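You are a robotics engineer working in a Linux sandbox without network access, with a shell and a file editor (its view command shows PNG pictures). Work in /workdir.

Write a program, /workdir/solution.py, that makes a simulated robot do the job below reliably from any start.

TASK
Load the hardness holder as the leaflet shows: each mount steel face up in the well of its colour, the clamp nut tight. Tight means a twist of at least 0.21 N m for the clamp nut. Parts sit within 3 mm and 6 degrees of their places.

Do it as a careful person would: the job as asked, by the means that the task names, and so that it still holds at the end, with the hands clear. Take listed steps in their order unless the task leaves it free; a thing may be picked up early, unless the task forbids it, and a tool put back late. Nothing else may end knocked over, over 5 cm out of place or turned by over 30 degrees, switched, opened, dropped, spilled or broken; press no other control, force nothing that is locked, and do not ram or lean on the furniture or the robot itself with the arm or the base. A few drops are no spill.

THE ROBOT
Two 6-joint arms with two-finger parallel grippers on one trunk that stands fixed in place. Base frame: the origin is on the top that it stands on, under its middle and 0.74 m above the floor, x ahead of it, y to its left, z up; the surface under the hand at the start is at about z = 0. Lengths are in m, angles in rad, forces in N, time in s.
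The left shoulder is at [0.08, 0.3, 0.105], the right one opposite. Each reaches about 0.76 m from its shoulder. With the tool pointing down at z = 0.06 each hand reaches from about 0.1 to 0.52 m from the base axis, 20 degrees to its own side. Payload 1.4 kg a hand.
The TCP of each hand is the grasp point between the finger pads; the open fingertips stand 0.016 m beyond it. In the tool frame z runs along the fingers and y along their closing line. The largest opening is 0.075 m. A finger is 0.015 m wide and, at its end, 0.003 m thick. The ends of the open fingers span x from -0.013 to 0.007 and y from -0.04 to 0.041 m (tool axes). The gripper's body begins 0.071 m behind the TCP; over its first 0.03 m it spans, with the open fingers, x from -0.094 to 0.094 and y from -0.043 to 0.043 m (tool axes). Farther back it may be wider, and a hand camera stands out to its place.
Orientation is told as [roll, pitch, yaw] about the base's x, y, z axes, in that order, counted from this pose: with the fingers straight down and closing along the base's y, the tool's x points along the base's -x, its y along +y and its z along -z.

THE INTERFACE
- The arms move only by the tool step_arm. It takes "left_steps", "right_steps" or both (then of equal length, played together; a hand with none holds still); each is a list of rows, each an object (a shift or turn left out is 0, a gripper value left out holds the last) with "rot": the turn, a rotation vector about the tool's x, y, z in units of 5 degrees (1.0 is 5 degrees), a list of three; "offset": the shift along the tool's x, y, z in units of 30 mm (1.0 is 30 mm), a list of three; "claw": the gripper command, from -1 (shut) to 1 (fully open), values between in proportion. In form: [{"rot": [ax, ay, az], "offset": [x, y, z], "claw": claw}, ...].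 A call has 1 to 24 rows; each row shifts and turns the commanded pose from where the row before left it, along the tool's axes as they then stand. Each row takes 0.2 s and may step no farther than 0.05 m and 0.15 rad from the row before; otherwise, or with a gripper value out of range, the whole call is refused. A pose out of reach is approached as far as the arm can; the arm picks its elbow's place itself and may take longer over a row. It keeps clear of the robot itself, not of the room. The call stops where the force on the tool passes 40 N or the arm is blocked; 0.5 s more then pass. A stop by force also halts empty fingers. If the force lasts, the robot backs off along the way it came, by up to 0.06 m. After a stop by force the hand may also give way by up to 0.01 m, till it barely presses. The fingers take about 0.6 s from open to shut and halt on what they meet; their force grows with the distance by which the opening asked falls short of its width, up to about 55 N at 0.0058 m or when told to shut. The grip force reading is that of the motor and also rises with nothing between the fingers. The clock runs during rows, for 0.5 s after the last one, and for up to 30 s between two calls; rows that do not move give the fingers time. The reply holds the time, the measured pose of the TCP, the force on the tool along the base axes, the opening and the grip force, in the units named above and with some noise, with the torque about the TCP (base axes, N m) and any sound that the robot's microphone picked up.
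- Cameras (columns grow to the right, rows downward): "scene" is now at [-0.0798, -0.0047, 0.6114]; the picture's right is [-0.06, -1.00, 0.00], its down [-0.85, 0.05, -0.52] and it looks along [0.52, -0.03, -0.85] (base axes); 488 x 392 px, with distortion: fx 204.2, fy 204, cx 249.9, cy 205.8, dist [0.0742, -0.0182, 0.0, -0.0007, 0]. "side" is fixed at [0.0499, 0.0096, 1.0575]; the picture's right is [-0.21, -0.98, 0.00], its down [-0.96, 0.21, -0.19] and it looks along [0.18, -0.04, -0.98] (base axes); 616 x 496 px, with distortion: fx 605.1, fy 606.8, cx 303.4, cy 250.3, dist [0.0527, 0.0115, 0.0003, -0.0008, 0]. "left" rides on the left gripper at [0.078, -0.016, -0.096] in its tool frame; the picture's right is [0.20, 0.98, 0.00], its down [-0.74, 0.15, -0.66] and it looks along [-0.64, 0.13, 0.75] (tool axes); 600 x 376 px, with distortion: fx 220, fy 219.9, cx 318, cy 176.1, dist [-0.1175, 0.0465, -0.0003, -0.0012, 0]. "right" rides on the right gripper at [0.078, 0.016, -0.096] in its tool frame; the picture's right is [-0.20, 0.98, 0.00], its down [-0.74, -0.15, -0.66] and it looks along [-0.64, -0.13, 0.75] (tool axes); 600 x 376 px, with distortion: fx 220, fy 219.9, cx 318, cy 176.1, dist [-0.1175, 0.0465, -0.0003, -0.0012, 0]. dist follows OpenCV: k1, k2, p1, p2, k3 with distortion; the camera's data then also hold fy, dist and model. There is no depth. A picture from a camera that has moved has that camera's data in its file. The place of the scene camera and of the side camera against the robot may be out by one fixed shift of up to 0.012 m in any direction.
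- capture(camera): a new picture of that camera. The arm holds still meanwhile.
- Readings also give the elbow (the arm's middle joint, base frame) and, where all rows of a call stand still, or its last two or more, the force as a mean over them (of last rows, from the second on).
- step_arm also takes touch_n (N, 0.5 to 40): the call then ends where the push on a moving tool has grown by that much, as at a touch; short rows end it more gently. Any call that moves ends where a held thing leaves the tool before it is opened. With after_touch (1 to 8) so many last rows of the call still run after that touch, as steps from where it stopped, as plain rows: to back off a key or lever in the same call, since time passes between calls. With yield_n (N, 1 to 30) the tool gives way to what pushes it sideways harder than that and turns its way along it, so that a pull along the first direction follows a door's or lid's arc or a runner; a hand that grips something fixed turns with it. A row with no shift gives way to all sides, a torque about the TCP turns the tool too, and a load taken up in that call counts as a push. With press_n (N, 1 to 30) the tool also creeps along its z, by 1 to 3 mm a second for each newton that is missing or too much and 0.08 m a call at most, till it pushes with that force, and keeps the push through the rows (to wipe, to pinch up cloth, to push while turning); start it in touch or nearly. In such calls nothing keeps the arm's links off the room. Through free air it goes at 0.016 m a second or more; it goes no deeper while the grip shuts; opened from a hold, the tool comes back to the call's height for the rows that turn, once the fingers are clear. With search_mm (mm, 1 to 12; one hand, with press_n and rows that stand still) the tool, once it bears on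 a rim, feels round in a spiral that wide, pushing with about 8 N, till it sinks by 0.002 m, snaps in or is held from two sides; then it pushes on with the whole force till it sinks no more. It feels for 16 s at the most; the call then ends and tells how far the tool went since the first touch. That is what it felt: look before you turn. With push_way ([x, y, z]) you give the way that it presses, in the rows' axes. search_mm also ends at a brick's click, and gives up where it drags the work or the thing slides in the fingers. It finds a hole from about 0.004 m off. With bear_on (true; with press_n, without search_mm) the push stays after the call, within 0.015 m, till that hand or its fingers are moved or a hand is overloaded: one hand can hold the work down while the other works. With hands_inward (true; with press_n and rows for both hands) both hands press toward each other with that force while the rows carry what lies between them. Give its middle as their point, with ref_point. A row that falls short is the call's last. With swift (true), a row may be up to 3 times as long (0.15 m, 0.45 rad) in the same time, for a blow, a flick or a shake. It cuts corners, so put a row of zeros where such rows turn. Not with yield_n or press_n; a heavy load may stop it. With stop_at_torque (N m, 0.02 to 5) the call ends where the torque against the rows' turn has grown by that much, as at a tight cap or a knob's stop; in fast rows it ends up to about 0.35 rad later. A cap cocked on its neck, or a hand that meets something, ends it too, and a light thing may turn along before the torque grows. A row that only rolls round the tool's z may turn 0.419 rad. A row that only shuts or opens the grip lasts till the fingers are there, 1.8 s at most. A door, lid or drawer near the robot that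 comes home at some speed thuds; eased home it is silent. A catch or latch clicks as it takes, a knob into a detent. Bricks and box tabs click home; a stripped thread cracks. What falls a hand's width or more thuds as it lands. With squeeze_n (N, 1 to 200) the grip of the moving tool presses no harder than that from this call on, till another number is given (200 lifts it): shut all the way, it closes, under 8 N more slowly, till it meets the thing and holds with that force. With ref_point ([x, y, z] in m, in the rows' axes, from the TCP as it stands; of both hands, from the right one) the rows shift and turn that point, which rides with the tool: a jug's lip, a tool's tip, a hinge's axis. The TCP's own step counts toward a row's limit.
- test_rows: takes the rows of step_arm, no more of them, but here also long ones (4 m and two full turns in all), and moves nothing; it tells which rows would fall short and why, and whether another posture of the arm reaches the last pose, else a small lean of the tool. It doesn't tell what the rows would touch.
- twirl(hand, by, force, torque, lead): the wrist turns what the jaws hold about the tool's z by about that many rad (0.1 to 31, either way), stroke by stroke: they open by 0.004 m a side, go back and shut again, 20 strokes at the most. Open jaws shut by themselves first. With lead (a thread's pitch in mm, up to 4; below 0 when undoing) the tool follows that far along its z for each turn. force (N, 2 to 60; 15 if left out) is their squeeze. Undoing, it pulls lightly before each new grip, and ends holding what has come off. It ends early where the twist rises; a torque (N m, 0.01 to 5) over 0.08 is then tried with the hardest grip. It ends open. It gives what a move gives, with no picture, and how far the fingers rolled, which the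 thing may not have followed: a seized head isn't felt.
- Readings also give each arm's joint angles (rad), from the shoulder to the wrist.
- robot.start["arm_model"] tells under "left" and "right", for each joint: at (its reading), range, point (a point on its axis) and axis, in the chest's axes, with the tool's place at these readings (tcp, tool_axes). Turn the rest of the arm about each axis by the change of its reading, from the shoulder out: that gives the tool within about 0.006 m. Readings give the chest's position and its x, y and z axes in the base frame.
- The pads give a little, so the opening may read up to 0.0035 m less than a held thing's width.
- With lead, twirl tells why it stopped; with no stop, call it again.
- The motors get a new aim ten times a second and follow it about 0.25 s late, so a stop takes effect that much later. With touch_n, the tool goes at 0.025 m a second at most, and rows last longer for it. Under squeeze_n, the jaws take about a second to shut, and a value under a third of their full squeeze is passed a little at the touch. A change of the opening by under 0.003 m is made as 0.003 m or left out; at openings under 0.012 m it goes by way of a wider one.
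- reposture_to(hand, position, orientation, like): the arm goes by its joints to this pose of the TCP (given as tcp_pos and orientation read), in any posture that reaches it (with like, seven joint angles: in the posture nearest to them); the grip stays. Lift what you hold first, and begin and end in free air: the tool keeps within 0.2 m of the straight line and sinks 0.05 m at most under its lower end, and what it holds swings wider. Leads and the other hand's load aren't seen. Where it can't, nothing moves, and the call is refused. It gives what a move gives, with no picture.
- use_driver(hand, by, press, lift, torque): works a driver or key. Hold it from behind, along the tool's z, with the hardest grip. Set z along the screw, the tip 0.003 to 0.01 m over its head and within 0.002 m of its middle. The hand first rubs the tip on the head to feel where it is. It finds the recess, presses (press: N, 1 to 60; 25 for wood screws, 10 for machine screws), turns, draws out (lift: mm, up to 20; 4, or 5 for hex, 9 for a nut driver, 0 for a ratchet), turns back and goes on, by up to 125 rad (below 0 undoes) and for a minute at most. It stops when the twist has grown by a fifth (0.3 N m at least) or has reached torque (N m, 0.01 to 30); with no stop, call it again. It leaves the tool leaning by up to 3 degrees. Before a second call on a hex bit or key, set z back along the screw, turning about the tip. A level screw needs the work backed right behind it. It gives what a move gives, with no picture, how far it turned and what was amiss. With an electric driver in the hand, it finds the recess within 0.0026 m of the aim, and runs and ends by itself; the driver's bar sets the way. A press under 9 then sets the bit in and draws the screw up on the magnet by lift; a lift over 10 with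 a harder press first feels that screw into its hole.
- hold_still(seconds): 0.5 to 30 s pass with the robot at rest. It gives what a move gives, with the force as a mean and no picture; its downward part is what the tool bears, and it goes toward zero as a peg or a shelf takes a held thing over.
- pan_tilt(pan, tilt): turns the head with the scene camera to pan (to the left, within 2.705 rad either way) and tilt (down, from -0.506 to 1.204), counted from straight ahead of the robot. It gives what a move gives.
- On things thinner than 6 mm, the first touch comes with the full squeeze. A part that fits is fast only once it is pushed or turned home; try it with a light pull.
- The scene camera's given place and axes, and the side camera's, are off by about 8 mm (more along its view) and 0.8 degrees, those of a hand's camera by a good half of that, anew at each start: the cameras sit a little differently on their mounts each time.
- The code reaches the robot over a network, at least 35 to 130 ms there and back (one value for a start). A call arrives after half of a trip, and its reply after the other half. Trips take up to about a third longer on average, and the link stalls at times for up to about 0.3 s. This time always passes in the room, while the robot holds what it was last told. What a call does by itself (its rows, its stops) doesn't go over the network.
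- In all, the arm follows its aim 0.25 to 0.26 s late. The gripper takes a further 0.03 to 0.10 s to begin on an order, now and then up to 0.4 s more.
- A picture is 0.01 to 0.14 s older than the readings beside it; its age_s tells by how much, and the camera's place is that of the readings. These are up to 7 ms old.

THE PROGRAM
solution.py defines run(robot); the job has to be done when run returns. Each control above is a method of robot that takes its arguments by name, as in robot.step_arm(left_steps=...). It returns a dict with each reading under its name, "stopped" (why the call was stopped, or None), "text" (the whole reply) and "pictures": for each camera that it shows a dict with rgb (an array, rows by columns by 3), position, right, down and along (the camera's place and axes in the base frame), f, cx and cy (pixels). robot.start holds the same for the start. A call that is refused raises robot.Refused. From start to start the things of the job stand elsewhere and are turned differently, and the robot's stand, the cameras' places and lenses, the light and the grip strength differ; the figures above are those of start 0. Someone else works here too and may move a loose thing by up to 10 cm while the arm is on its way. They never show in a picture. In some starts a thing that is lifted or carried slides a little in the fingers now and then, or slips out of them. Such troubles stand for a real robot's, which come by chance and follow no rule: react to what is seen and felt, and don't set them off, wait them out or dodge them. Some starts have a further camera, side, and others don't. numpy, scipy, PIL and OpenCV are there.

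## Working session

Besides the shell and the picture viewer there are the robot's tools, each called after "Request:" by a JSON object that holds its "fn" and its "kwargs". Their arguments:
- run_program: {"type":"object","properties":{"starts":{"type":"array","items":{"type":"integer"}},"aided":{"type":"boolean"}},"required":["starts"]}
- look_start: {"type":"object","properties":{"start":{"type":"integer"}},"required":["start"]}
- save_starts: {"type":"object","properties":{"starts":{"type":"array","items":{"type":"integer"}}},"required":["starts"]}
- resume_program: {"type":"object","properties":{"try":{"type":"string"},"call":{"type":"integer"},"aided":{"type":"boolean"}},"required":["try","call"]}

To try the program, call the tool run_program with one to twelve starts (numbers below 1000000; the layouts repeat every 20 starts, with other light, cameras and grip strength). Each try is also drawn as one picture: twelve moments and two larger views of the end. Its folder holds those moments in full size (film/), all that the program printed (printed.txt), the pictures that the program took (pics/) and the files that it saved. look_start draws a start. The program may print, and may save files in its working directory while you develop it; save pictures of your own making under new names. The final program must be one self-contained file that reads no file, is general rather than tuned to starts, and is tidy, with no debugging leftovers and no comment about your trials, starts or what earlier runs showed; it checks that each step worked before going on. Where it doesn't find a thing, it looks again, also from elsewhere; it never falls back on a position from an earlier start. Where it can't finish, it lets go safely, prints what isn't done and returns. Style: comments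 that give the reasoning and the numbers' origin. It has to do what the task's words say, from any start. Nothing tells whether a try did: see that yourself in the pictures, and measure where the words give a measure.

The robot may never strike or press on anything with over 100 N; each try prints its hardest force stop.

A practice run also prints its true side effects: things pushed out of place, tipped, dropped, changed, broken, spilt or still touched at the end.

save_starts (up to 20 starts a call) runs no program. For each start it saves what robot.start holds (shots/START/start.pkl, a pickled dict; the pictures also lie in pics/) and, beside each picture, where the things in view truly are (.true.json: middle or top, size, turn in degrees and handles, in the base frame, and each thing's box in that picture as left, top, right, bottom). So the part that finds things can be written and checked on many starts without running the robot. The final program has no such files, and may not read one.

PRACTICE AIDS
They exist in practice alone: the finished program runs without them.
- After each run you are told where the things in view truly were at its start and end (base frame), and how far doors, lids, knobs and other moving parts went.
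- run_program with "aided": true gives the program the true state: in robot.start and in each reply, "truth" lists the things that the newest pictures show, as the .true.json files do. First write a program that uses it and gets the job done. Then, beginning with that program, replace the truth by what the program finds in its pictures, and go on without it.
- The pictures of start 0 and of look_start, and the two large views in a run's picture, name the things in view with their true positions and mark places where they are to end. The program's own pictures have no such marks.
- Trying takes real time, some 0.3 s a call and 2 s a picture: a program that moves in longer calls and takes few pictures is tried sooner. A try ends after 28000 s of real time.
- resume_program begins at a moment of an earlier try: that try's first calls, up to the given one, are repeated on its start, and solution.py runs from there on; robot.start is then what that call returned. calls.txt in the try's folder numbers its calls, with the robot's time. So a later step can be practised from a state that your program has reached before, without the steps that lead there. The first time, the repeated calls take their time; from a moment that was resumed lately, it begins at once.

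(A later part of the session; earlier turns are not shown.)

```bash
cd /workdir; wc -l src/*.py; cat build.sh; ls; cat src/a_geom.py src/b_vision.py
```

```text
   134 src/a_geom.py
   132 src/b_vision.py
   229 src/c_world.py
   419 src/d_arm.py
   150 src/e_track.py
   208 src/f_find.py
   230 src/g_plan.py
   583 src/h_job.py
    11 src/w_run.py
  2096 total
#!/bin/bash
# build.sh [dev file]: joins src into solution.py; with no dev file, the clean program
cd /workdir; cat src/[a-w]_*.py > lib.py
if [ -n "$1" ]; then cat lib.py devlog.py $1 > solution.py; else grep -v '#D$' lib.py > solution.py; fi; python3 -m py_compile solution.py
__pycache__
build.sh
dev_res.py
devlog.py
ds.py
e10.py
e11.py
e2.py
e3.py
e4.py
e5.py
e6.py
e7.py
e8.py
e9.py
empty.py
explib.py
fing0.py
fing1.py
geo1.py
geo10.py
geo2.py
geo3.py
geo4.py
geo5.py
geo6.py
geo7.py
geo8.py
geo9.py
kin.py
kin0.py
lib.py
mock.py
mont.py
pics
replay.py
rerun.py
res.py
runs
sh.py
shots
show.py
solution.py
src
src_v1
start0
t1.py
t10.py
t11.py
t12.py
t13.py
t14.py
t15.py
t16.py
t17.py
t18.py
t19.py
t2.py
t20.py
t21.py
t22.py
t23.py
t24.py
t25.py
t3.py
t4.py
t5.py
t6.py
t7.py
t8.py
t9.py
v
vis0.py
vs.py
"""Load the hardness holder as its leaflet shows.

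Order of work: six mounts, two guide pins, window cover, washer, clamp nut.

The arms are soft and their readings are off by degrees, so nothing is done on readings alone.
Each hand camera is calibrated against its own fingers, and every picture is matched against the
known edges of the holder and its board. That keeps an error model of each arm up to date, and a
part, the fingers and the part's seat are always measured in one and the same picture.

Unless said otherwise, lengths are in m and poses are in the holder's frame: origin on the table
under the stud, x towards the leaflet, z up. Sizes of things were measured in camera pictures.
"""
import contextlib
import functools
import itertools

import cv2
import numpy as np
from scipy.spatial.transform import Rotation

# ------------------------------------------------------------------------------------------------
# Geometry and kinematics
# ------------------------------------------------------------------------------------------------

UP = np.array([0., 0., 1.])
DOWN = np.diag([-1., 1., -1.])      # tool axes with the fingers down and closing along y
SIDE = {'left': 1, 'right': -1}

# The chain of robot.start['arm_model'], written as six turns about coordinate axes, each followed
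# by a link. The limits are the model's ranges in these angles, less a margin for the joints' lag.
JOINT_AXES = (2, 1, 1, 1, 0, 2)
LINKS = np.array([[.02, 0, 0], [0, 0, .264], [.245, 0, .06], [0, 0, -.074], [0, 0, 0],
                  [-.044, 0, -.1663]])
JOINT_LOW = np.array([-2.3, -1.47, -1.48, -3.04, -1.47, -2.0])
JOINT_HIGH = np.array([2.3, 1.99, 1.0, -.085, 1.47, 2.0])


def unit(v):
    return v / (np.linalg.norm(v, axis=-1, keepdims=True) + 1e-12)


def wrap(angle, period=2 * np.pi):
    return (angle + period / 2) % period - period / 2


def turn(axis, angle):
    """Rotation matrices about a coordinate axis, for any array of angles."""
    c, s = np.cos(angle), np.sin(angle)
    i, j = (axis + 1) % 3, (axis + 2) % 3
    R = np.zeros(np.shape(angle) + (3, 3))
    R[..., axis, axis] = 1
    R[..., i, i], R[..., i, j], R[..., j, i], R[..., j, j] = c, -s, s, c
    return R


def rotation(vector):
    return cv2.Rodrigues(np.array(vector, float))[0]


def rotation_vector(R):
    return Rotation.from_matrix(R).as_rotvec()


def apply(R, v):
    return np.einsum('...ij,...j->...i', R, v)


def transposed(R):
    return np.swapaxes(R, -1, -2)


def tilt(R):
    """Angle between the z axis of these frames and the vertical."""
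    return np.arccos(np.clip(R[..., 2, 2], -1, 1))


def spin(R):
    """Their turn about the vertical, once they are tipped upright."""
    return np.arctan2(R[..., 1, 0] - R[..., 0, 1], R[..., 0, 0] + R[..., 1, 1])


def tipped_to(axis):
    """The smallest rotation that takes the vertical to this axis."""
    across = np.cross(UP, axis) + [1e-9, 0, 0]
    return rotation(unit(across) * np.arccos(np.clip(axis[2], -1, 1)))


def chain(q):
    """Tool pose, joint places and joint axes from the arm's shoulder, for arrays of postures."""
    p, R, places, axes = np.zeros(q.shape[:-1] + (3,)), np.eye(3), [], []
    for j, axis in enumerate(JOINT_AXES):
        R = R @ turn(axis, q[..., j])
        places.append(p)
        axes.append(R[..., axis])
        p = p + R @ LINKS[j]
    return p, R @ DOWN, np.stack(places, -2), np.stack(axes, -2)


def inverse(p, R):
    """Elbow-up joint angles for tool poses, and how far (m) each lies inside the arm's reach."""
    wrist = p - R @ DOWN @ LINKS[5]
    swing = np.arctan2(wrist[..., 1], wrist[..., 0])
    M = turn(2, -swing) @ R @ DOWN
    pitch = np.arctan2(M[..., 0, 2], M[..., 2, 2])
    u = np.hypot(wrist[..., 0], wrist[..., 1]) - LINKS[0, 0] - LINKS[3, 2] * np.sin(pitch)
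    v = wrist[..., 2] - LINKS[3, 2] * np.cos(pitch)
    upper, fore, d = LINKS[1, 2], np.linalg.norm(LINKS[2]), np.hypot(u, v)
    lift = np.arctan2(u, v) - np.arccos(np.clip(
        (upper ** 2 + d ** 2 - fore ** 2) / (2 * upper * d), -1, 1))
    elbow = np.arccos(np.clip((d ** 2 - upper ** 2 - fore ** 2) / (2 * upper * fore), -1, 1)) \
        - np.arctan2(LINKS[2, 0], LINKS[2, 2])
    q = np.stack([swing, lift, elbow, pitch - lift - elbow,
                  -np.arcsin(np.clip(M[..., 1, 2], -1, 1)),
                  np.arctan2(M[..., 1, 0], M[..., 1, 1])], -1)
    return q, upper + fore - d


def joint_margin(q):
    return np.minimum(q - JOINT_LOW, JOINT_HIGH - q).min(-1)


def gravity_torques(q):
    """Rough joint loads (N m); they only give the shape of the links' sag, whose size is fitted."""
    _, R, places, axes = chain(q)
    centres = [(places[..., j, :] + places[..., j + 1, :]) / 2 for j in (1, 2, 3)]
    centres += [places[..., 4, :] + depth * R[..., 2] for depth in (.02, .07)]
    torques = np.zeros(q.shape)
    for link, (centre, mass) in enumerate(zip(centres, (1.3, 1.0, .4, .35, .6)), 2):
        arm = centre[..., None, :] - places[..., :link, :]
        torques[..., :link] += 9.81 * mass * (axes[..., :link, 1] * arm[..., 0]
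                                              - axes[..., :link, 0] * arm[..., 1])
    return torques


# ------------------------------------------------------------------------------------------------
# Fitting known edges to pictures
# ------------------------------------------------------------------------------------------------
# An edge model is an array of rows: point (3), tangent (3), and the colour step (3) that is met on
# crossing from the tangent's left to its right as the camera sees it. A step of zero means "any".

ANY = (0, 0, 0)


def arc(centre, radius, angles, step=ANY):
    c, s = np.cos(angles), np.sin(angles)
    return np.c_[centre + radius * np.c_[c, s, 0 * c], -s, c, 0 * c, np.tile(step, (len(c), 1))]


def circle(centre, radius, count, step=ANY):
    return arc(centre, radius, np.arange(count) * 2 * np.pi / count, step)


def line(a, b, count, step=ANY, ends=(.05, .95)):
    along = np.subtract(b, a)
    return np.c_[a + np.linspace(*ends, count)[:, None] * along,
                 np.tile([*unit(along), *step], (count, 1))]


def moved(edges, p, R):
    return np.c_[edges[:, :3] @ R.T + p, edges[:, 3:6] @ R.T, edges[:, 6:]]


class View:
    """A picture with its lens, its camera's pose (p, R) and a mask of what the gripper hides."""

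    def __init__(self, picture):
        self.image = cv2.GaussianBlur(picture['rgb'].astype(np.float32), (0, 0), .7)
        self.size = np.array(self.image.shape[1::-1])
        self.focal = np.array([picture['f'], picture.get('fy', picture['f'])], float)
        self.centre = np.array([picture['cx'], picture['cy']], float)
        self.dist = np.array(picture.get('dist', np.zeros(5)), float)
        self.p = np.array(picture['position'], float)
        axes = np.array([picture['right'], picture['down'], picture['along']]).T
        self.R = Rotation.from_matrix(axes).as_matrix()
        self.mask = np.zeros(self.image.shape[:2], np.uint8)

    def project(self, points):
        local = (points - self.p) @ self.R
        xy = np.clip(local[..., :2] / np.maximum(local[..., 2:], 1e-3), -3, 3)
        x, y = xy[..., 0], xy[..., 1]
        k1, k2, p1, p2, k3 = self.dist
        r2 = x * x + y * y
        radial = 1 + r2 * (k1 + r2 * (k2 + r2 * k3))
        return self.centre + self.focal * np.stack(
            [x * radial + 2 * p1 * x * y + p2 * (r2 + 2 * x * x),
             y * radial + p1 * (r2 + 2 * y * y) + 2 * p2 * x * y], -1)

    def sample(self, pixels, image=None):
        pixels = np.clip(pixels, -9, 9999).astype(np.float32)
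        return cv2.remap(self.image if image is None else image, pixels[..., 0], pixels[..., 1],
                         cv2.INTER_LINEAR, borderMode=cv2.BORDER_REPLICATE)

    def shows(self, points, border=3):
        """Which points lie in the picture and not behind the gripper."""
        pixels = self.project(points)
        inside = ((pixels > border) & (pixels < self.size - 1 - border)).all(-1)
        inside &= (points - self.p) @ self.R[:, 2] > .02
        column, row = np.moveaxis(np.clip(pixels + .5, 0, self.size - 1).astype(int), -1, 0)
        return inside & (self.mask[row, column] == 0)

    def normals(self, edges):
        pixels = self.project(edges[:, :3])
        along = unit(self.project(edges[:, :3] + 1e-4 * edges[:, 3:6]) - pixels)
        return pixels, np.c_[-along[:, 1], along[:, 0]]

    def plan_view(self, low, high, z, pitch):
        """The picture redrawn on the level plane z: the grid's points and their colours."""
        x, y = np.meshgrid(*[np.arange(a, b, pitch) for a, b in zip(low, high)], indexing='ij')
        points = np.stack([x, y, np.full(x.shape, z)], -1)
        return points, self.sample(self.project(points))

    def find_edges(self, pixels, normals, steps, reach):
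        """Offset (px) along each normal to the likeliest edge within reach, and its strength."""
        offsets = np.arange(-reach - 1, reach + 1.01, .5)
        strips = self.sample(pixels[:, None] + offsets[:, None] * normals[:, None])
        change = strips[:, 2:] - strips[:, :-2]
        slope = np.where(steps.any(1)[:, None], np.einsum('ijk,ik->ij', change, unit(steps)),
                         np.linalg.norm(change, axis=2))
        before, here, after = slope[:, :-2], slope[:, 1:-1], slope[:, 2:]
        offsets = offsets[2:-2]
        merit = ((here >= before) & (here > after) & (here > 0)) * np.sqrt(np.abs(here)) \
            * np.exp(-.5 * (offsets / reach) ** 2)
        best = np.arange(len(pixels)), merit.argmax(1)
        a, b, c = before[best], here[best], after[best]
        peak = offsets[best[1]] + .25 * np.clip((a - c) / (a - 2 * b + c - 1e-6), -1, 1)
        return peak, np.where(merit.max(1) > 0, b, 0)


class Fit:
    """Robust Gauss-Newton fit of an edge model to a picture.

    model(z) gives the edges for parameters z, which are scaled to a unit normal prior; it may move
    the view's camera as well. usable(points) tells which points can be seen. The search narrows
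    through the given reaches (px). Afterwards `support` is the share of usable points that lie on
    an edge, and the camera stands where model(self.z) puts it.
    """

    def __init__(self, view, model, count, reaches, usable=None, start=None):
        self.z = np.zeros(count) if start is None else start
        self.information, self.support, self.used = np.eye(count), 0., 0
        for reach in reaches:
            edges = model(self.z)
            seen = (usable or view.shows)(edges[:, :3])
            self.used, self.in_view = seen.sum(), seen.mean()
            if self.used < 6:
                self.support = 0.
                return
            pixels, normals = view.normals(edges[seen])
            offset, strength = view.find_edges(pixels, normals, edges[seen, 6:], reach)
            J = np.stack([((view.project(model(self.z + 1e-3 * e)[seen, :3]) - pixels)
                           * normals).sum(1) * 1e3 for e in np.eye(count)], 1)
            # Picture grain makes steps of up to about 3 grey levels a pixel; 10 is a clear edge.
            trust = (strength > 3) * strength ** 2 / (strength ** 2 + 100)
            change = np.zeros(count)
            for scale in reach * np.array([.6, .4, .25, .25]):
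                miss = offset - J @ change
                weight = trust / (1 + (miss / scale) ** 2) ** 2
                self.information = J.T @ (J * weight[:, None]) + np.eye(count)
                change += np.linalg.solve(self.information,
                                          J.T @ (weight * miss) - change - self.z)
            self.z = self.z + change
            self.support = np.mean(np.exp(-.5 * ((offset - J @ change) / .8) ** 2)
                                   * np.clip((strength - 2) / 5, 0, 1))
        model(self.z)
```

```bash
cd /workdir; cat src/c_world.py src/d_arm.py
```

```text
# ------------------------------------------------------------------------------------------------
# The holder, its board and the parts
# ------------------------------------------------------------------------------------------------

# Boxes as (low x, low y, high x, high y, top).
BOARD = (-.0898, -.33, .1595, .33, .010)
PLATE = (-.08, -.085, .08, .085, .030)
# Upright cylinders as (x, y, radius, top): the stud, two empty pin stands and the washer's stand.
STUD = (0., 0., .005, .079)
STANDS = [(.085, .14, .0108, .0205), (.085, .20, .0108, .0205), (-.05, .265, .0108, .018)]
WELL_CIRCLE, RING_INNER, RING_OUTER = .054, .0162, .0216
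PIN_CIRCLE, PIN_HOLE = .066, .0065
FLOOR = .022        # of the wells and of the pins' holes
COVER_SEAT = FLOOR + .020       # the cover lies on the mounts
# The wells' colours (RGB), counter-clockwise from 30 degrees.
COLOURS = {'green': (60, 160, 90), 'blue': (70, 120, 200), 'yellow': (240, 200, 60),
           'white': (240, 240, 240), 'black': (40, 40, 40), 'red': (210, 70, 70)}
WELLS = {name: turn(2, np.radians(30 + 60 * k)) @ [WELL_CIRCLE, 0, PLATE[4]]
         for k, name in enumerate(COLOURS)}
PIN_HOLES = [np.array([x, 0, PLATE[4]]) for x in (PIN_CIRCLE, -PIN_CIRCLE)]
PLATE_GREY = 80
COVER_RADIUS, COVER_PLATE, WINDOW, BORE = .078, .005, .0127, .0056
# Each kind of part as cylinders on one axis, the widest first: middle, radius and height.
SOLIDS = {'mount': [(0, .015, .020)], 'pin': [(0, .006, .034)], 'washer': [(0, .0146, .004)],
          'cover': [(-.0075, COVER_RADIUS, COVER_PLATE), (0, .018, .020)],
          'nut': [(.0025, .0175, .011), (0, .011, .016)]}
BRIGHT_RINGS = [name for name in COLOURS if name != 'black']


def fixture_edges(eye):
    """The edges of holder and board that stand out cleanly when seen from this place."""
    edges = []
    for name in BRIGHT_RINGS:
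        step = np.subtract(COLOURS[name], PLATE_GREY)
        edges += [circle(WELLS[name], RING_OUTER, 40, -step),
                  circle(WELLS[name], RING_INNER, 28, step)]
    # Only edges that fall away from the camera: at the others a side face and its shadow blur
    # together. The board is grey and the table is brown, hence a step from blue to red.
    for (x0, y0, x1, y1, top), step, spacing in ((PLATE, ANY, .006), (BOARD, (1, 0, -1), .007)):
        corners = np.array([[x1, y1, top], [x0, y1, top], [x0, y0, top], [x1, y0, top]])
        for a, b in zip(corners, np.roll(corners, -1, 0)):
            if unit(np.cross(b - a, UP)) @ (eye - a) < -.005:
                edges.append(line(a, b, int(np.linalg.norm(b - a) / spacing), step))
    for x, y, radius, top in STANDS[:2]:
        away = np.arctan2(y - eye[1], x - eye[0])
        edges.append(arc([x, y, top], radius, away + np.linspace(-1.3, 1.3, 10), (-1, -1, -1)))
    return np.vstack(edges)


def inside(box, xy, margin=0.):
    return ((xy[..., :2] > np.subtract(box[:2], margin))
            & (xy[..., :2] < np.add(box[2:4], margin))).all(-1)


def ground(xy):
    """Height of the plate, the board or the table at these places."""
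    return np.where(inside(PLATE, xy), PLATE[4], np.where(inside(BOARD, xy), BOARD[4], 0.))


def behind_cylinder(eye, points, centre, axis, radius, height):
    """Which points a cylinder hides from the eye."""
    start, rays = eye - centre, points - eye
    rise = rays @ axis
    caps = (np.array([[-.5], [.5]]) * height - start @ axis) / np.where(rise == 0, 1e-9, rise)
    enter, leave = np.maximum(caps.min(0), 0), np.minimum(caps.max(0), .995)
    start, rays = start - (start @ axis) * axis, rays - rise[:, None] * axis
    nearest = np.clip(-(rays @ start) / ((rays ** 2).sum(1) + 1e-12), enter, leave)
    return (enter < leave) & (np.linalg.norm(start + nearest[:, None] * rays, axis=1) < radius)


def behind_plate(eye, points):
    low, high = np.array([*PLATE[:2], 0]), np.array([*PLATE[2:4], PLATE[4] - .001])
    faces = (np.array([low, high])[:, None] - eye) / (points - eye + 1e-12)
    return faces.min(0).max(1) < np.minimum(faces.max(0).min(1), .99)


class Part:
    """A loose part. Its pose (p, R) has p in its middle and z along its axis; None if unknown."""

    def __init__(self, name, kind, colour):
        self.name, self.kind, self.colour, self.solids = name, kind, colour, SOLIDS[kind]
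        # The radius by which it is gripped, and its whole height.
        self.radius = self.solids[kind == 'cover'][1]
        self.height = self.solids[-1][2]
        self.forget()

    def forget(self):
        self.p = self.R = None
        self.seated = self.ill_held = False
        self.steel = None       # 'seen' or 'inferred' once z is known to be a mount's steel face
        self.quality, self.doubts = 0., 0   # of the sighting behind the pose; misses since then
        self.failed = []        # the moves that did not get hold of it where it is now

    def rise(self, R):
        """Height of its middle over its lowest point."""
        cosine = R[..., 2, 2]
        return np.max([radius * np.sqrt(np.maximum(1 - cosine ** 2, 0)) - middle * cosine
                       + height / 2 * np.abs(cosine) for middle, radius, height in self.solids], 0)


class World:
    """What is known of the parts, and the two questions asked of it: hidden? and how clear?"""

    def __init__(self):
        self.mounts = [Part(name + ' mount', 'mount', name) for name in COLOURS]
        self.pins = [Part(name + ' guide pin', 'pin', 'brass') for name in ('first', 'second')]
        self.cover = Part('window cover', 'cover', 'white')
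        self.washer = Part('washer', 'washer', 'brass')
        self.nut = Part('clamp nut', 'nut', 'black')
        self.parts = self.mounts + self.pins + [self.cover, self.washer, self.nut]
        self.posts = [STUD] + STANDS
        self.last_seen = np.zeros(3)        # where a search should begin
        self.mirages = []       # sightings that came to nothing when looked at from near by

    def missing(self):
        return [part for part in self.parts if part.p is None]

    def loose(self):
        return [part for part in self.parts if not part.seated]

    def cylinders(self, but=()):
        """Middle, axis, radius and height of everything round."""
        for x, y, radius, top in self.posts:
            yield np.array([x, y, top / 2]), UP, radius, top
        for part in self.parts:
            if part.p is not None and part not in but:
                for z, radius, height in part.solids:
                    yield part.p + z * part.R[:, 2], part.R[:, 2], radius, height

    def hidden(self, eye, points, but=()):
        hidden = behind_plate(eye, points)
        for centre, axis, radius, height in self.cylinders(but):
            # A point on the cylinder's own rim is not behind it.
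            own = np.linalg.norm(np.cross(points - centre, axis), axis=1) - radius
            own = (np.abs(own) < 3e-4) & (np.abs((points - centre) @ axis) < height / 2 + 3e-4)
            hidden |= behind_cylinder(eye, points, centre, axis, radius + .0015, height) & ~own
        return hidden

    def drop(self, part):
        """How far a part can be lowered before it meets something."""
        tops = [centre[2] + max(radius * np.hypot(*axis[:2]), height / 2)
                for centre, axis, radius, height in self.cylinders([part])
                if np.linalg.norm((centre - part.p)[:2]) < radius + part.solids[0][1]]
        return part.p[2] - part.rise(part.R) - max([ground(part.p), *tops])

    def clearance(self, points, but=()):
        """Distance of points from the nearest thing, below zero inside it.

        Height counts double: it is held more surely than place, and a touch from above is mild.
        """
        def gap(aside, above):
            return np.where((aside > 0) & (above > 0), np.hypot(aside, 2 * above),
                            np.maximum(aside, 2 * above))

        x, y, z = np.moveaxis(points, -1, 0)
        # The leaflet stands 2 cm or more behind the board and leans back by 27 degrees.
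        clear = np.minimum(2 * z, BOARD[2] + .02 + .5 * z - x)
        for x0, y0, x1, y1, top in (BOARD, PLATE):
            aside = np.maximum(np.maximum(x0 - x, x - x1), np.maximum(y0 - y, y - y1))
            clear = np.minimum(clear, gap(aside, z - top))
        for centre, axis, radius, height in self.cylinders(but):
            offset = points - centre
            along = offset @ axis
            aside = np.sqrt(np.maximum((offset ** 2).sum(-1) - along ** 2, 0)) - radius
            if abs(axis[2]) > .98:
                clear = np.minimum(clear, gap(aside, offset[..., 2] - height / 2))
            else:
                clear = np.minimum(clear, np.maximum(aside, np.abs(along) - height / 2))
        return clear


def over_clutter(points):
    """Height of points over the heaps of cloth that may lie 5 cm or more off the board's ends."""
    beyond = np.abs(points[..., 1]) - BOARD[3] - .05
    return points[..., 2] - np.minimum(1.5 * beyond, np.where(points[..., 1] > 0, .15, .06))


def find_rings(view, low, high, yaws, slack):
    """Look for the five bright rings in their pattern, over the given stretch of the table.

    Each ring may lie up to `slack` grid steps off its place in the pattern. Gives the rings'
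    middles, the pattern's turn and a merit from 0 to 1.
    """
    pitch = .002
    points, image = view.plan_view(low, high, PLATE[4], pitch)
    radius = np.hypot(*np.mgrid[-13:14, -13:14]) * pitch
    off = np.abs(radius - (RING_INNER + RING_OUTER) / 2)
    band, beside = off < .0025, (off > .004) & (off < .008)
    ringness = cv2.filter2D(image, -1, (band / band.sum() - beside / beside.sum()))
    ringness *= view.shows(points)[..., None]
    maps = []
    for name in BRIGHT_RINGS:
        # Only the part of the response that has the ring's own colour counts.
        own = ringness @ unit(np.subtract(COLOURS[name], PLATE_GREY))
        own = np.maximum(own - np.sqrt(np.maximum((ringness ** 2).sum(-1) - own ** 2, 0)), 0)
        maps.append((own / (own + 20)).astype(np.float32))
    window = np.ones((2 * slack + 1,) * 2)
    loose = [cv2.dilate(m, window) for m in maps]
    best = (-1,)
    for yaw in yaws:
        shifts = [np.round((turn(2, yaw) @ WELLS[name])[:2] / pitch).astype(int)
                  for name in BRIGHT_RINGS]
        total = np.mean([np.roll(m, -shift, (0, 1)) for m, shift in zip(loose, shifts)], 0)
        if total.max() > best[0]:
            best = total.max(), yaw, np.add(np.unravel_index(total.argmax(), total.shape), shifts)
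    merit, yaw, cells = best
    middles = []
    for m, cell in zip(maps, cells):
        near = (cell + np.argwhere(window) - slack) % m.shape
        middles.append(points[tuple(near[m[tuple(near.T)].argmax()])])
    return np.array(middles), yaw, merit


def locate_holder(picture):
    """The holder's place and turn in the robot's frame from a scene picture, or None."""
    view = View(picture)
    middles, yaw, merit = find_rings(view, (.05, -.5), (.65, .5), np.radians(range(0, 360, 3)), 1)
    if merit < .25:
        return None
    pattern = np.array([WELLS[name] for name in BRIGHT_RINGS])
    origin = (middles - pattern @ turn(2, yaw).T).mean(0)
    edges = fixture_edges(turn(2, -yaw) @ (view.p - origin))

    def pose(z):
        return origin + [.005 * z[0], .005 * z[1], 0], turn(2, yaw + .05 * z[2])

    return pose(Fit(view, lambda z: moved(edges, *pose(z)), 3, (4, 3, 2, 2)).z)


# ------------------------------------------------------------------------------------------------
# An arm that knows where its fingers truly are
# ------------------------------------------------------------------------------------------------

WIDEST = .075
PINCH = np.array([0, 0, .011])      # the spot on the pads that is to meet a part
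# The right hand's camera as specified (columns: right, down, along); the left is its mirror image.
CAMERA_PLACE = np.array([.078, .016, -.096])
CAMERA_AXES = np.array([[-.2030, .9792, 0], [-.7386, -.1530, -.6566], [-.6429, -.1332, .7543]]).T
# Corners of the two fingers, as x, y outwards from the pad, z. In order: tip, two kinks and root
# of the outer front edge; both ends of the back edge; both ends of the inner front edge.
FINGERS = 1e-3 * np.array([
    [[6.5, 2.4, 14.6], [6.7, 7.3, -13.7], [6.7, 24.7, -55.5], [8.4, 23.6, -62.1],
     [-10.3, -.3, 8.3], [-48., 1.4, -41.6], [6.3, -.7, 11.8], [6.1, 3.5, -62.1]],
    [[6.6, 2.5, 14.6], [6.6, 7.4, -13.2], [6.2, 23.2, -50.2], [4.7, 24.8, -62.9],
     [-6.9, -.1, 12.], [-51.3, 2.2, -38.1], [4.5, .4, 15.], [5.5, 4.5, -62.]]])
# The finger's cross-sections for clearance, as z, back x, thickness.
FINGER_SECTIONS = 1e-3 * np.array([[15, -5, 3], [8, -10, 4], [0, -16, 5], [-10, -24, 7],
                                   [-20, -32, 10], [-31, -40, 15], [-42, -49, 20], [-60, -52, 25]])
# The hand as balls (x, y, z, radius), sized to agree with what test_rows calls meeting the body.
HAND_BALLS = np.array([[0, .03, 0, .011], [0, -.03, 0, .011], [-.02, .04, -.05, .026],
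                       [-.02, -.04, -.05, .026], [-.038, .029, -.085, .058],
                       [-.038, -.029, -.085, .058], [.07, 0, -.11, .033], [-.044, 0, -.166, .035],
                       [-.044, 0, -.24, .055]])

# A joint stays behind its aim by about this much (rad) when moving up or down; refined as it moves.
JOINT_LAG = 1e-3 * np.array([[7, 20, 21, 24, 19, 15], [-7, -24, -21, -25, -19, -15]])
BACKLASH = .0022
# The unknowns of an arm's error model and their spread: joint zeros, sag per load at joints 2 to 5,
# shift of the base, shift and turn of the tool, and a rest that changes from posture to posture.
ZEROS, SAG, BASE, TOOL, TOOL_TURN, REST = (
    slice(*ends) for ends in itertools.pairwise((0, 6, 10, 13, 16, 19, 25)))
ERROR_SPREAD = 1e-3 * np.array([20, 25, 25, 50, 50, 50, 1.5, 3, 8, 8, 10, 10, 5, 1, 1, 1, 5, 5, 5,
                                2, 3, 3, 6, 6, 6])
USUAL_SAG = 1e-3 * np.array([1, 3, 12, 12])


class Interrupted(Exception):
    """A move ended early, so the step that it belonged to has to begin again."""


@functools.lru_cache(64)
def gripper_points(gap):
    """Points on the fingers, and on the body and the camera behind them, in the tool's frame."""
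    fingers = [(x, side * (gap / 2 + out), z) for z, back, thick in FINGER_SECTIONS
               for side in (1, -1) for x, out in [(.007, 0), (back, 0)]
               + [(x, thick) for x in np.linspace(.007, back, 2 + int(-back / .012))]]
    body = [(x, y, z) for x, wide in ((-.094, .043), (-.045, .062), (0, .062), (.045, .043),
                                      (.094, .043))
            for y in (-wide, 0, wide) for z in (-.071, -.11)]
    return np.array(fingers), np.array(body)


def as_rows(p, R):
    """The rows of step_arm that lead through these poses."""
    shifts = apply(transposed(R[:-1]), p[1:] - p[:-1]) / .03
    turns = rotation_vector(transposed(R[:-1]) @ R[1:]) / np.radians(5)
    return [{'offset': shift.tolist(), 'rot': rot.tolist()} for shift, rot in zip(shifts, turns)]


class Arm:
    """One arm with its gripper and camera. Postures q are joint readings; poses are true ones."""
< truncated lines 292-366 >
...the outline of the open fingers."""
        view = View(picture)
        edges = np.vstack([line(corners[a], corners[b], count, ends=ends)
                           for corners in self.finger_corners()
                           for a, b, count, ends in ((1, 0, 8, (.05, .9)), (2, 1, 10, (.1, .9)),
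                                                     (3, 2, 3, (.2, .8)), (4, 5, 14, (.05, .9)),
                                                     (6, 4, 3, (.15, .85)))])
        view.p, view.R = self.camera_place, self.camera_axes
        # The mount is off by up to 12 mm, which is many pixels so near: try all shifts first.
        shifts = np.array(list(itertools.product(np.arange(-.014, .0141, .002), repeat=3)))
        pixels, normals = view.project(edges[:, :3] - shifts[:, None]), view.normals(edges)[1]
        soft = cv2.GaussianBlur(view.image, (0, 0), 1.2)
        slope = np.linalg.norm(view.sample(pixels + normals, soft)
                               - view.sample(pixels - normals, soft), axis=-1)
        shift = shifts[(slope / (slope + 12)).mean(1).argmax()]

        def model(z):
            view.p = self.camera_place + .005 * z[:3]
            view.R = self.camera_axes @ rotation(.005 * z[3:])
            return edges

        Fit(view, model, 6, (4, 3, 2, 2), start=np.r_[shift / .005, 0, 0, 0])
        self.camera_place, self.camera_axes = view.p, view.R

    def mask_gripper(self, view):
        view.p, view.R = self.camera_place, self.camera_axes
        for corners in self.finger_corners():
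            back_root = corners[5] * [1, 1, 0] + [0, 0, -.07]
            for faces in (corners[[0, 1, 4, 5, 6, 7]], [*corners[[1, 2, 3, 5, 7]], back_root]):
                outline = cv2.convexHull(view.project(np.array(faces)).round().astype(np.int32))
                cv2.fillConvexPoly(view.mask, outline, 1)
        view.mask[int(view.project(np.array([-.05, 0, -.045]))[1]):] = 1
        view.mask = cv2.dilate(view.mask, np.ones((7, 7)))

    def look(self):
        """Take a picture, and let holder and board in it correct the arm's error model."""
        view = View(self.robot.capture(camera=self.hand)['pictures'][self.hand])
        place, axes, shift = self.nominal
        self.note(view.p - view.R @ axes @ place - shift, view.R @ axes)
        self.mask_gripper(view)
        # The rest error is forgotten over a move of about 0.3 rad, and a little at every picture.
        fade = np.ones(len(self.errors))
        fade[REST] = .9 * np.exp(-np.linalg.norm(self.q - self.q_seen) / .3)
        self.errors, self.q_seen = self.errors * fade, self.q
        self.covariance = (self.covariance * np.outer(fade, fade)
                           + np.diag((1 - fade ** 2 + 1e-5) * ERROR_SPREAD ** 2))
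        spread, torques = np.linalg.cholesky(self.covariance), gravity_torques(self.q)

        def place_camera(z):
            p, R = self.pose(errors=self.errors + spread @ z, torques=torques)
            view.p, view.R = p + R @ self.camera_place, R @ self.camera_axes

        def model(z):
            place_camera(z)
            return edges

        def usable(points):
            near = np.linalg.norm(points - view.p, axis=1) < .5
            hidden = self.world.hidden(view.p, points)
            if cover.seated:
                hidden &= (points[:, 2] < COVER_SEAT - .001) | self.world.hidden(view.p, points, [cover])
            return view.shows(points) & near & ~hidden

        start, reaches = np.zeros(len(spread)), (5, 3, 2, 2)
        place_camera(start)
        self.carry_along()
        edges, cover = fixture_edges(view.p), self.world.cover
        if cover.seated:        # it hides the rings, but stud and pins hold it to about 0.5 mm
            edges = np.vstack([edges, moved(outline(cover, cover.R.T @ (view.p - cover.p)),
                                            cover.p, cover.R)])
        if not self.anchored:
            start, reaches = self.first_guess(view, place_camera), (8, 6, 4, 3, 2, 2)
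        fit = Fit(view, model, len(spread), reaches, usable, start)
        if fit.support < .75:       # near things may lie further off than the search has reached
            wide = Fit(view, model, len(spread), (16, 11, 7, 4, 3, 2, 2), usable, start)
            fit = wide if wide.support > fit.support + .05 else fit
        view.trusted = fit.support > .45 and fit.used > (30 if self.anchored else 200)
        view.fit = fit  #D
        if view.trusted:
            self.errors = self.errors + spread @ fit.z
            self.covariance = spread @ np.linalg.solve(fit.information, spread.T)
            self.anchored = True
        place_camera(np.zeros(len(spread)))
        self.carry_along()
        return view

    def first_guess(self, view, place_camera):
        """At first the camera may be off by 7 degrees: start from the pattern of the rings."""
        middles = find_rings(view, (-.16, -.16), (.16, .16), np.radians(range(-12, 13, 3)), 3)[0]
        pixels = view.project(middles)
        pattern = np.array([WELLS[name] for name in BRIGHT_RINGS])

        def miss(z):
            place_camera(z)
            return (view.project(pattern) - pixels).ravel() / 2     # good to about 2 px

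        z = np.zeros(len(self.errors))
        for _ in range(5):
            now = miss(z)
            J = np.stack([(miss(z + 1e-3 * e) - now) * 1e3 for e in np.eye(len(z))], 1)
            z = z - np.linalg.solve(J.T @ J + np.eye(len(z)), J.T @ now + z)
        return z

    def carry_along(self):
        if self.held:
            p, R = self.pose()
            self.held.p, self.held.R = p + R @ self.grip[0], R @ self.grip[1]

    def let_slip(self):
        """The held part has gone; it is best looked for under where it was last."""
        self.world.last_seen, self.held = self.held.p, self.held.forget()

    # -- moving --

    def rows_to(self, aim, stride):
        """Rows that take the commanded pose to this posture, straight in the joints."""
        for count in itertools.count(1):
            rows = as_rows(*chain(np.linspace(self.aim, aim, count + 1))[:2])
            if all(.03 * np.linalg.norm(row['offset']) < stride
                   and np.radians(5) * np.linalg.norm(row['rot']) < .145 for row in rows):
                self.aim = aim
                return rows

    def send(self, rows, gap=None, **options):
        if gap is not None:
            rows = [dict(row, claw=float(np.clip(2 * gap / WIDEST - 1, -1, 1))) for row in rows]
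        for first in range(0, len(rows), 24):
            reply = self.robot.step_arm(**{self.hand + '_steps': rows[first:first + 24]}, **options)
            self.read(reply)
            self.carry_along()
            if self.held and self.gap < 2 * self.held.radius - .008:
                self.let_slip()
                self.aim, self.in_step = self.q, False
                raise Interrupted('a part has slipped out of the fingers')
            if reply['stopped'] or 'out of reach' in reply['text']:
                self.aim, self.in_step = self.q, False
                if not reply['stopped']:
                    self.barred.append(self.q)
                raise Interrupted(reply['stopped'] or 'out of reach')

    def follow(self, postures, stride=.035, gap=None, free=True, rest=2):
        """Go through these postures, leading each joint by what friction will hold it back.

        `stride` is the longest row, which sets the speed. In `free` air the lags are learnt anew.
        """
        rows, q, lead = [], self.q, self.aim - self.q
        travelled = np.zeros(6)
        for posture in postures:
            step = posture - q
            moving = np.abs(step) > .0012
            new_lead = np.where(moving, np.where(step > 0, self.lag[0], self.lag[1]), lead)
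            # Wind the joints up first, so that they all set off together.
            if np.abs(new_lead - lead).max() > .01:
                rows += self.rows_to(q + lead + .9 * (new_lead - lead), .045)
            q, lead = np.where(moving, posture, q), new_lead
            travelled = np.where(moving, step + travelled * (travelled * step > 0), travelled)
            rows += self.rows_to(q + lead, stride)
        self.send(rows + [{}] * rest, gap)
        if free:
            for j in np.flatnonzero(np.abs(travelled) > .003):
                way = int(travelled[j] < 0)
                seen = np.clip(self.aim[j] - self.q[j] - JOINT_LAG[way, j], -.02, .02)
                self.lag[way, j] += .6 * (JOINT_LAG[way, j] + seen - self.lag[way, j])

    def glide(self, p, R, **options):
        """Move the tool to a pose near by, along a straight line."""
        p0, R0 = self.pose()
        count = 1 + int(np.linalg.norm(p - p0) / .03)
        turned = rotation_vector(R0.T @ R)
        shares = np.arange(1, count + 1) / count
        q = self.solve(p0 + shares[:, None] * (p - p0),
                       R0 @ Rotation.from_rotvec(shares[:, None] * turned).as_matrix())[0]
        self.follow(self.past_backlash(q), **options)

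    def past_backlash(self, q):
        """The readings at which the links truly stand as in these postures, coming from here."""
        q = q + BACKLASH * np.clip((q - self.q) / BACKLASH + self.play, -1, 1)
        return np.clip(q, JOINT_LOW, JOINT_HIGH)

    def roll(self, angle):
        """Turn the commanded pose about the tool's z, which leaves the joints' leads as they are."""
        p, R = chain(self.aim)[:2]
        self.send(self.rows_to(inverse(p, R @ turn(2, angle))[0], .045) + [{}] * 3)

    def set_fingers(self, gap, **options):
        self.send([{}] * 3, gap, **options)

    def own_clearance(self, q):
        """Roughly how far postures keep the hand from the robot, which refuses to touch itself."""
        p, R, places, _ = chain(q)
        balls = p[..., None, :] + HAND_BALLS[:, :3] @ transposed(R) + self.shoulder
        other = self.shoulder * [1, -1, 1]
        rods = [(self.shoulder * [1, 1, 0], self.shoulder, .044), (other - UP, other + UP, .06),
                (places[..., 1:2, :] + self.shoulder, places[..., 2:3, :] + self.shoulder, .038),
                ([-.03, 0, 0], [-.03, 0, .055], .065), ([-.03, 0, 0], [-.1, 0, .6], .05)]
        clear = np.inf
        for a, b, radius in rods:
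            along, offset = np.subtract(b, a), balls - a
            share = np.clip((offset * along).sum(-1) / (along ** 2).sum(-1), 0, 1)
            clear = np.minimum(clear, np.linalg.norm(offset - share[..., None] * along, axis=-1)
                               - radius - HAND_BALLS[:, 3])
        clear = clear.min(-1)
        for barred in self.barred:
            clear = np.minimum(clear, .12 * np.linalg.norm(q - barred, axis=-1) - .026)
        return clear

    def clearances(self, q, gap, but=(), load=None):
        """For postures, the room of: the fingers, the rest of the hand, both over the cloth.

        `load` gives further points that ride with the tool, and `but` names parts to leave out.
        """
        p, R = self.pose(q)
        fingers, body = gripper_points(gap)
        if load is not None:
            body = np.vstack([body, load])
        fingers, body = (p[..., None, :] + points @ transposed(R) for points in (fingers, body))
        return (self.world.clearance(fingers, but).min(-1), self.world.clearance(body, but).min(-1),
                np.minimum(over_clutter(fingers).min(-1), over_clutter(body).min(-1)))

    def allows(self, postures):
        """Ask the robot about a way that comes near its own body."""
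        way = np.vstack([self.aim, postures])
        samples = np.vstack([np.linspace(a, b, 24 // len(postures) + 1)[1:]
                             for a, b in zip(way, way[1:])])
        if self.own_clearance(samples).min() > .04:
            return True
        rows = as_rows(*chain(np.vstack([self.aim, samples]))[:2])
        return 'fall short' not in self.robot.test_rows(**{self.hand + '_steps': rows})['text']

    def resync(self):
        """After a stop the commanded pose is unknown. Naming one outright settles it again."""
        p, R = self.pose()
        aim = np.clip(self.solve(p + .005 * UP, R)[0], JOINT_LOW, JOINT_HIGH)
        p, R = chain(aim)[:2]
        # If that is refused, the measured pose is the best guess.
        with contextlib.suppress(self.robot.Refused):
            self.read(self.robot.reposture_to(
                hand=self.hand, position=list(p + self.shoulder),
                orientation=list(Rotation.from_matrix(R @ DOWN).as_euler('xyz')),
                like=list(self.reply[self.hand + '_joint angles'])))
            self.aim = aim
        self.in_step = True

    def load(self):
        """Points on the rim of the held part, in the tool's frame."""
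        if not self.held:
            return None
        rims = [circle([0, 0, z - height / 2], radius, 8 if radius < .02 else 24)
                for z, radius, height in self.held.solids]
        return moved(np.vstack(rims), *self.grip)[:, :3]

    def travel(self, *descent, gap=None, beyond=()):
        """Go up, across at the lowest height that is clear, and down through the given postures.

        The robot has to allow the postures `beyond` as well, which are to follow.
        """
        p, R = self.pose(np.array([self.q, descent[0]]))
        load, wide = self.load(), max(self.gap, gap or 0)
        hand = np.vstack([*gripper_points(wide)] + ([load] if self.held else []))
        bottom = (p[:, None] + hand @ transposed(R))[..., 2].min(1)
        ways = []
        # 55 mm passes over a standing pin even where nobody knew of one. Swinging out by way of a
        # wider circle keeps the turning hand off the arm's own foot.
        for out, level in itertools.product((0, .06, .12), (.055, .075, .095, .12, .15, .18)):
            lifted = p + np.maximum(level - bottom, 0)[:, None] * UP
            start, end = self.solve(lifted, R)[0]
            wider = self.solve(lifted + out * unit((p - self.foot) * [1, 1, 0]), R)[0]
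            way = np.clip([start, *wider[:2 * (out > 0)], end], JOINT_LOW, JOINT_HIGH)
            samples = np.vstack([np.linspace(a, b, 14) for a, b in zip(way, way[1:])])
            fingers, rest, clutter = self.clearances(samples, wide, [self.held], load)
            clear = np.min([fingers, rest, clutter + .02, self.own_clearance(samples)], 0)
            # The ends are given, so their want of room counts only by its share of the way.
            cramped = np.maximum(.025 - clear, 0)
            ways.append((cramped.max() + cramped.mean() + .03 * level + .03 * out, way))
            if not cramped.any():
                break
        for _, way in sorted(ways, key=lambda entry: entry[0])[:6]:
            if self.allows([*way, *descent, *beyond]):
                return self.follow([*way, *descent], stride=.03 if self.held else .045, gap=gap)
        self.barred.append([*descent, *beyond][-1])
        raise Interrupted('the robot would meet itself')
```

```bash
cd /workdir; sed -n 58,140p src/d_arm.py
```

```text
    return [{'offset': shift.tolist(), 'rot': rot.tolist()} for shift, rot in zip(shifts, turns)]


class Arm:
    """One arm with its gripper and camera. Postures q are joint readings; poses are true ones."""

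    def __init__(self, robot, hand, world, origin, heading):
        self.robot, self.hand, self.world, self.side = robot, hand, world, SIDE[hand]
        self.shoulder = np.array([.06, .3 * self.side, .105])    # in the robot's frame
        self.heading, self.foot = heading.T, heading.T @ (self.shoulder - origin)
        self.lag, self.play, self.q = JOINT_LAG.copy(), np.zeros(6), None
        self.read(robot.start)
        self.aim, self.in_step = self.q.copy(), True    # the commanded posture, and if it is sure
        self.barred = []                    # postures that the robot has refused
        self.held = self.grip = None        # the part in the fingers and its pose in the tool
        self.anchored = False
        # The readings are nearly right in the start posture, whatever the joints' zeros are.
        tip, _, places, axes = chain(self.q)
        spread = np.diag(ERROR_SPREAD)
        spread[BASE, ZEROS] = -self.heading @ np.cross(axes, tip - places).T * ERROR_SPREAD[ZEROS]
        self.errors, self.covariance = np.zeros(len(spread)), spread @ spread.T
        self.errors[SAG] = USUAL_SAG
        self.errors[BASE] = self.heading @ tip + self.foot - self.pose()[0]
        self.q_seen = self.q
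        mirror = np.diag([1, -self.side, 1])
        self.camera_place = mirror @ CAMERA_PLACE
        self.camera_axes = Rotation.from_matrix(
            mirror @ CAMERA_AXES @ np.diag([-self.side, 1, 1])).as_matrix()
        # A picture tells where the tool was read when it was taken, through the nominal mount.
        view, (tip, R) = View(robot.start['pictures'][hand]), chain(self.q)[:2]
        self.nominal = (self.camera_place, view.R.T @ R,
                        view.p - R @ self.camera_place - tip - self.shoulder)

    # -- the error model --

    def read(self, reply):
        def reading(name):
            return np.array(reply[self.hand + '_' + name], float)

        self.note(reading('tcp_pos'),
                  Rotation.from_euler('xyz', reading('orientation')).as_matrix() @ DOWN)
        self.gap, self.reply = float(reading('finger_gap')), reply
        self.force, self.torque = reading('contact_force'), reading('torque')

    def note(self, p, R):
        """Take in a reading of the tool's pose, given in the robot's frame."""
        q = inverse(p - self.shoulder, R)[0]
        if self.q is not None:
            self.play = np.clip(self.play + (q - self.q) / BACKLASH, -1, 1)
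        self.q = q

    def offsets(self, errors, torques, play):
        """True joint angles less their readings."""
        return (errors[ZEROS] + errors[REST] + np.r_[0, errors[SAG], 0] * torques
                - BACKLASH * play)

    def pose(self, q=None, errors=None, torques=None):
        """The tool's true pose, now or in other postures."""
        q, play = (self.q, self.play) if q is None else (q, 0)
        errors = self.errors if errors is None else errors
        torques = gravity_torques(q) if torques is None else torques
        p, R = chain(q + self.offsets(errors, torques, play))[:2]
        return ((p + R @ errors[TOOL]) @ self.heading.T + self.foot + errors[BASE],
                self.heading @ R @ rotation(errors[TOOL_TURN]))

    def solve(self, p, R):
        """Postures for true tool poses, and how far (about rad) each keeps from the limits."""
        R = self.heading.T @ R @ rotation(-self.errors[TOOL_TURN])
        p = (p - self.foot - self.errors[BASE]) @ self.heading - R @ self.errors[TOOL]
        q, spare = inverse(p, R)
        q = q - self.offsets(self.errors, gravity_torques(q), 0)
        return q, np.minimum(joint_margin(q), 20 * (spare - .006))

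    # -- seeing --

    def finger_corners(self):
        return (FINGERS + [0, self.gap / 2, 0]) * [[[1, -self.side, 1]], [[1, self.side, 1]]]

    def calibrate_camera(self, picture):
        """Find how the camera sits on the gripper, from the outline of the open fingers."""
        view = View(picture)
        edges = np.vstack([line(corners[a], corners[b], count, ends=ends)
                           for corners in self.finger_corners()
```

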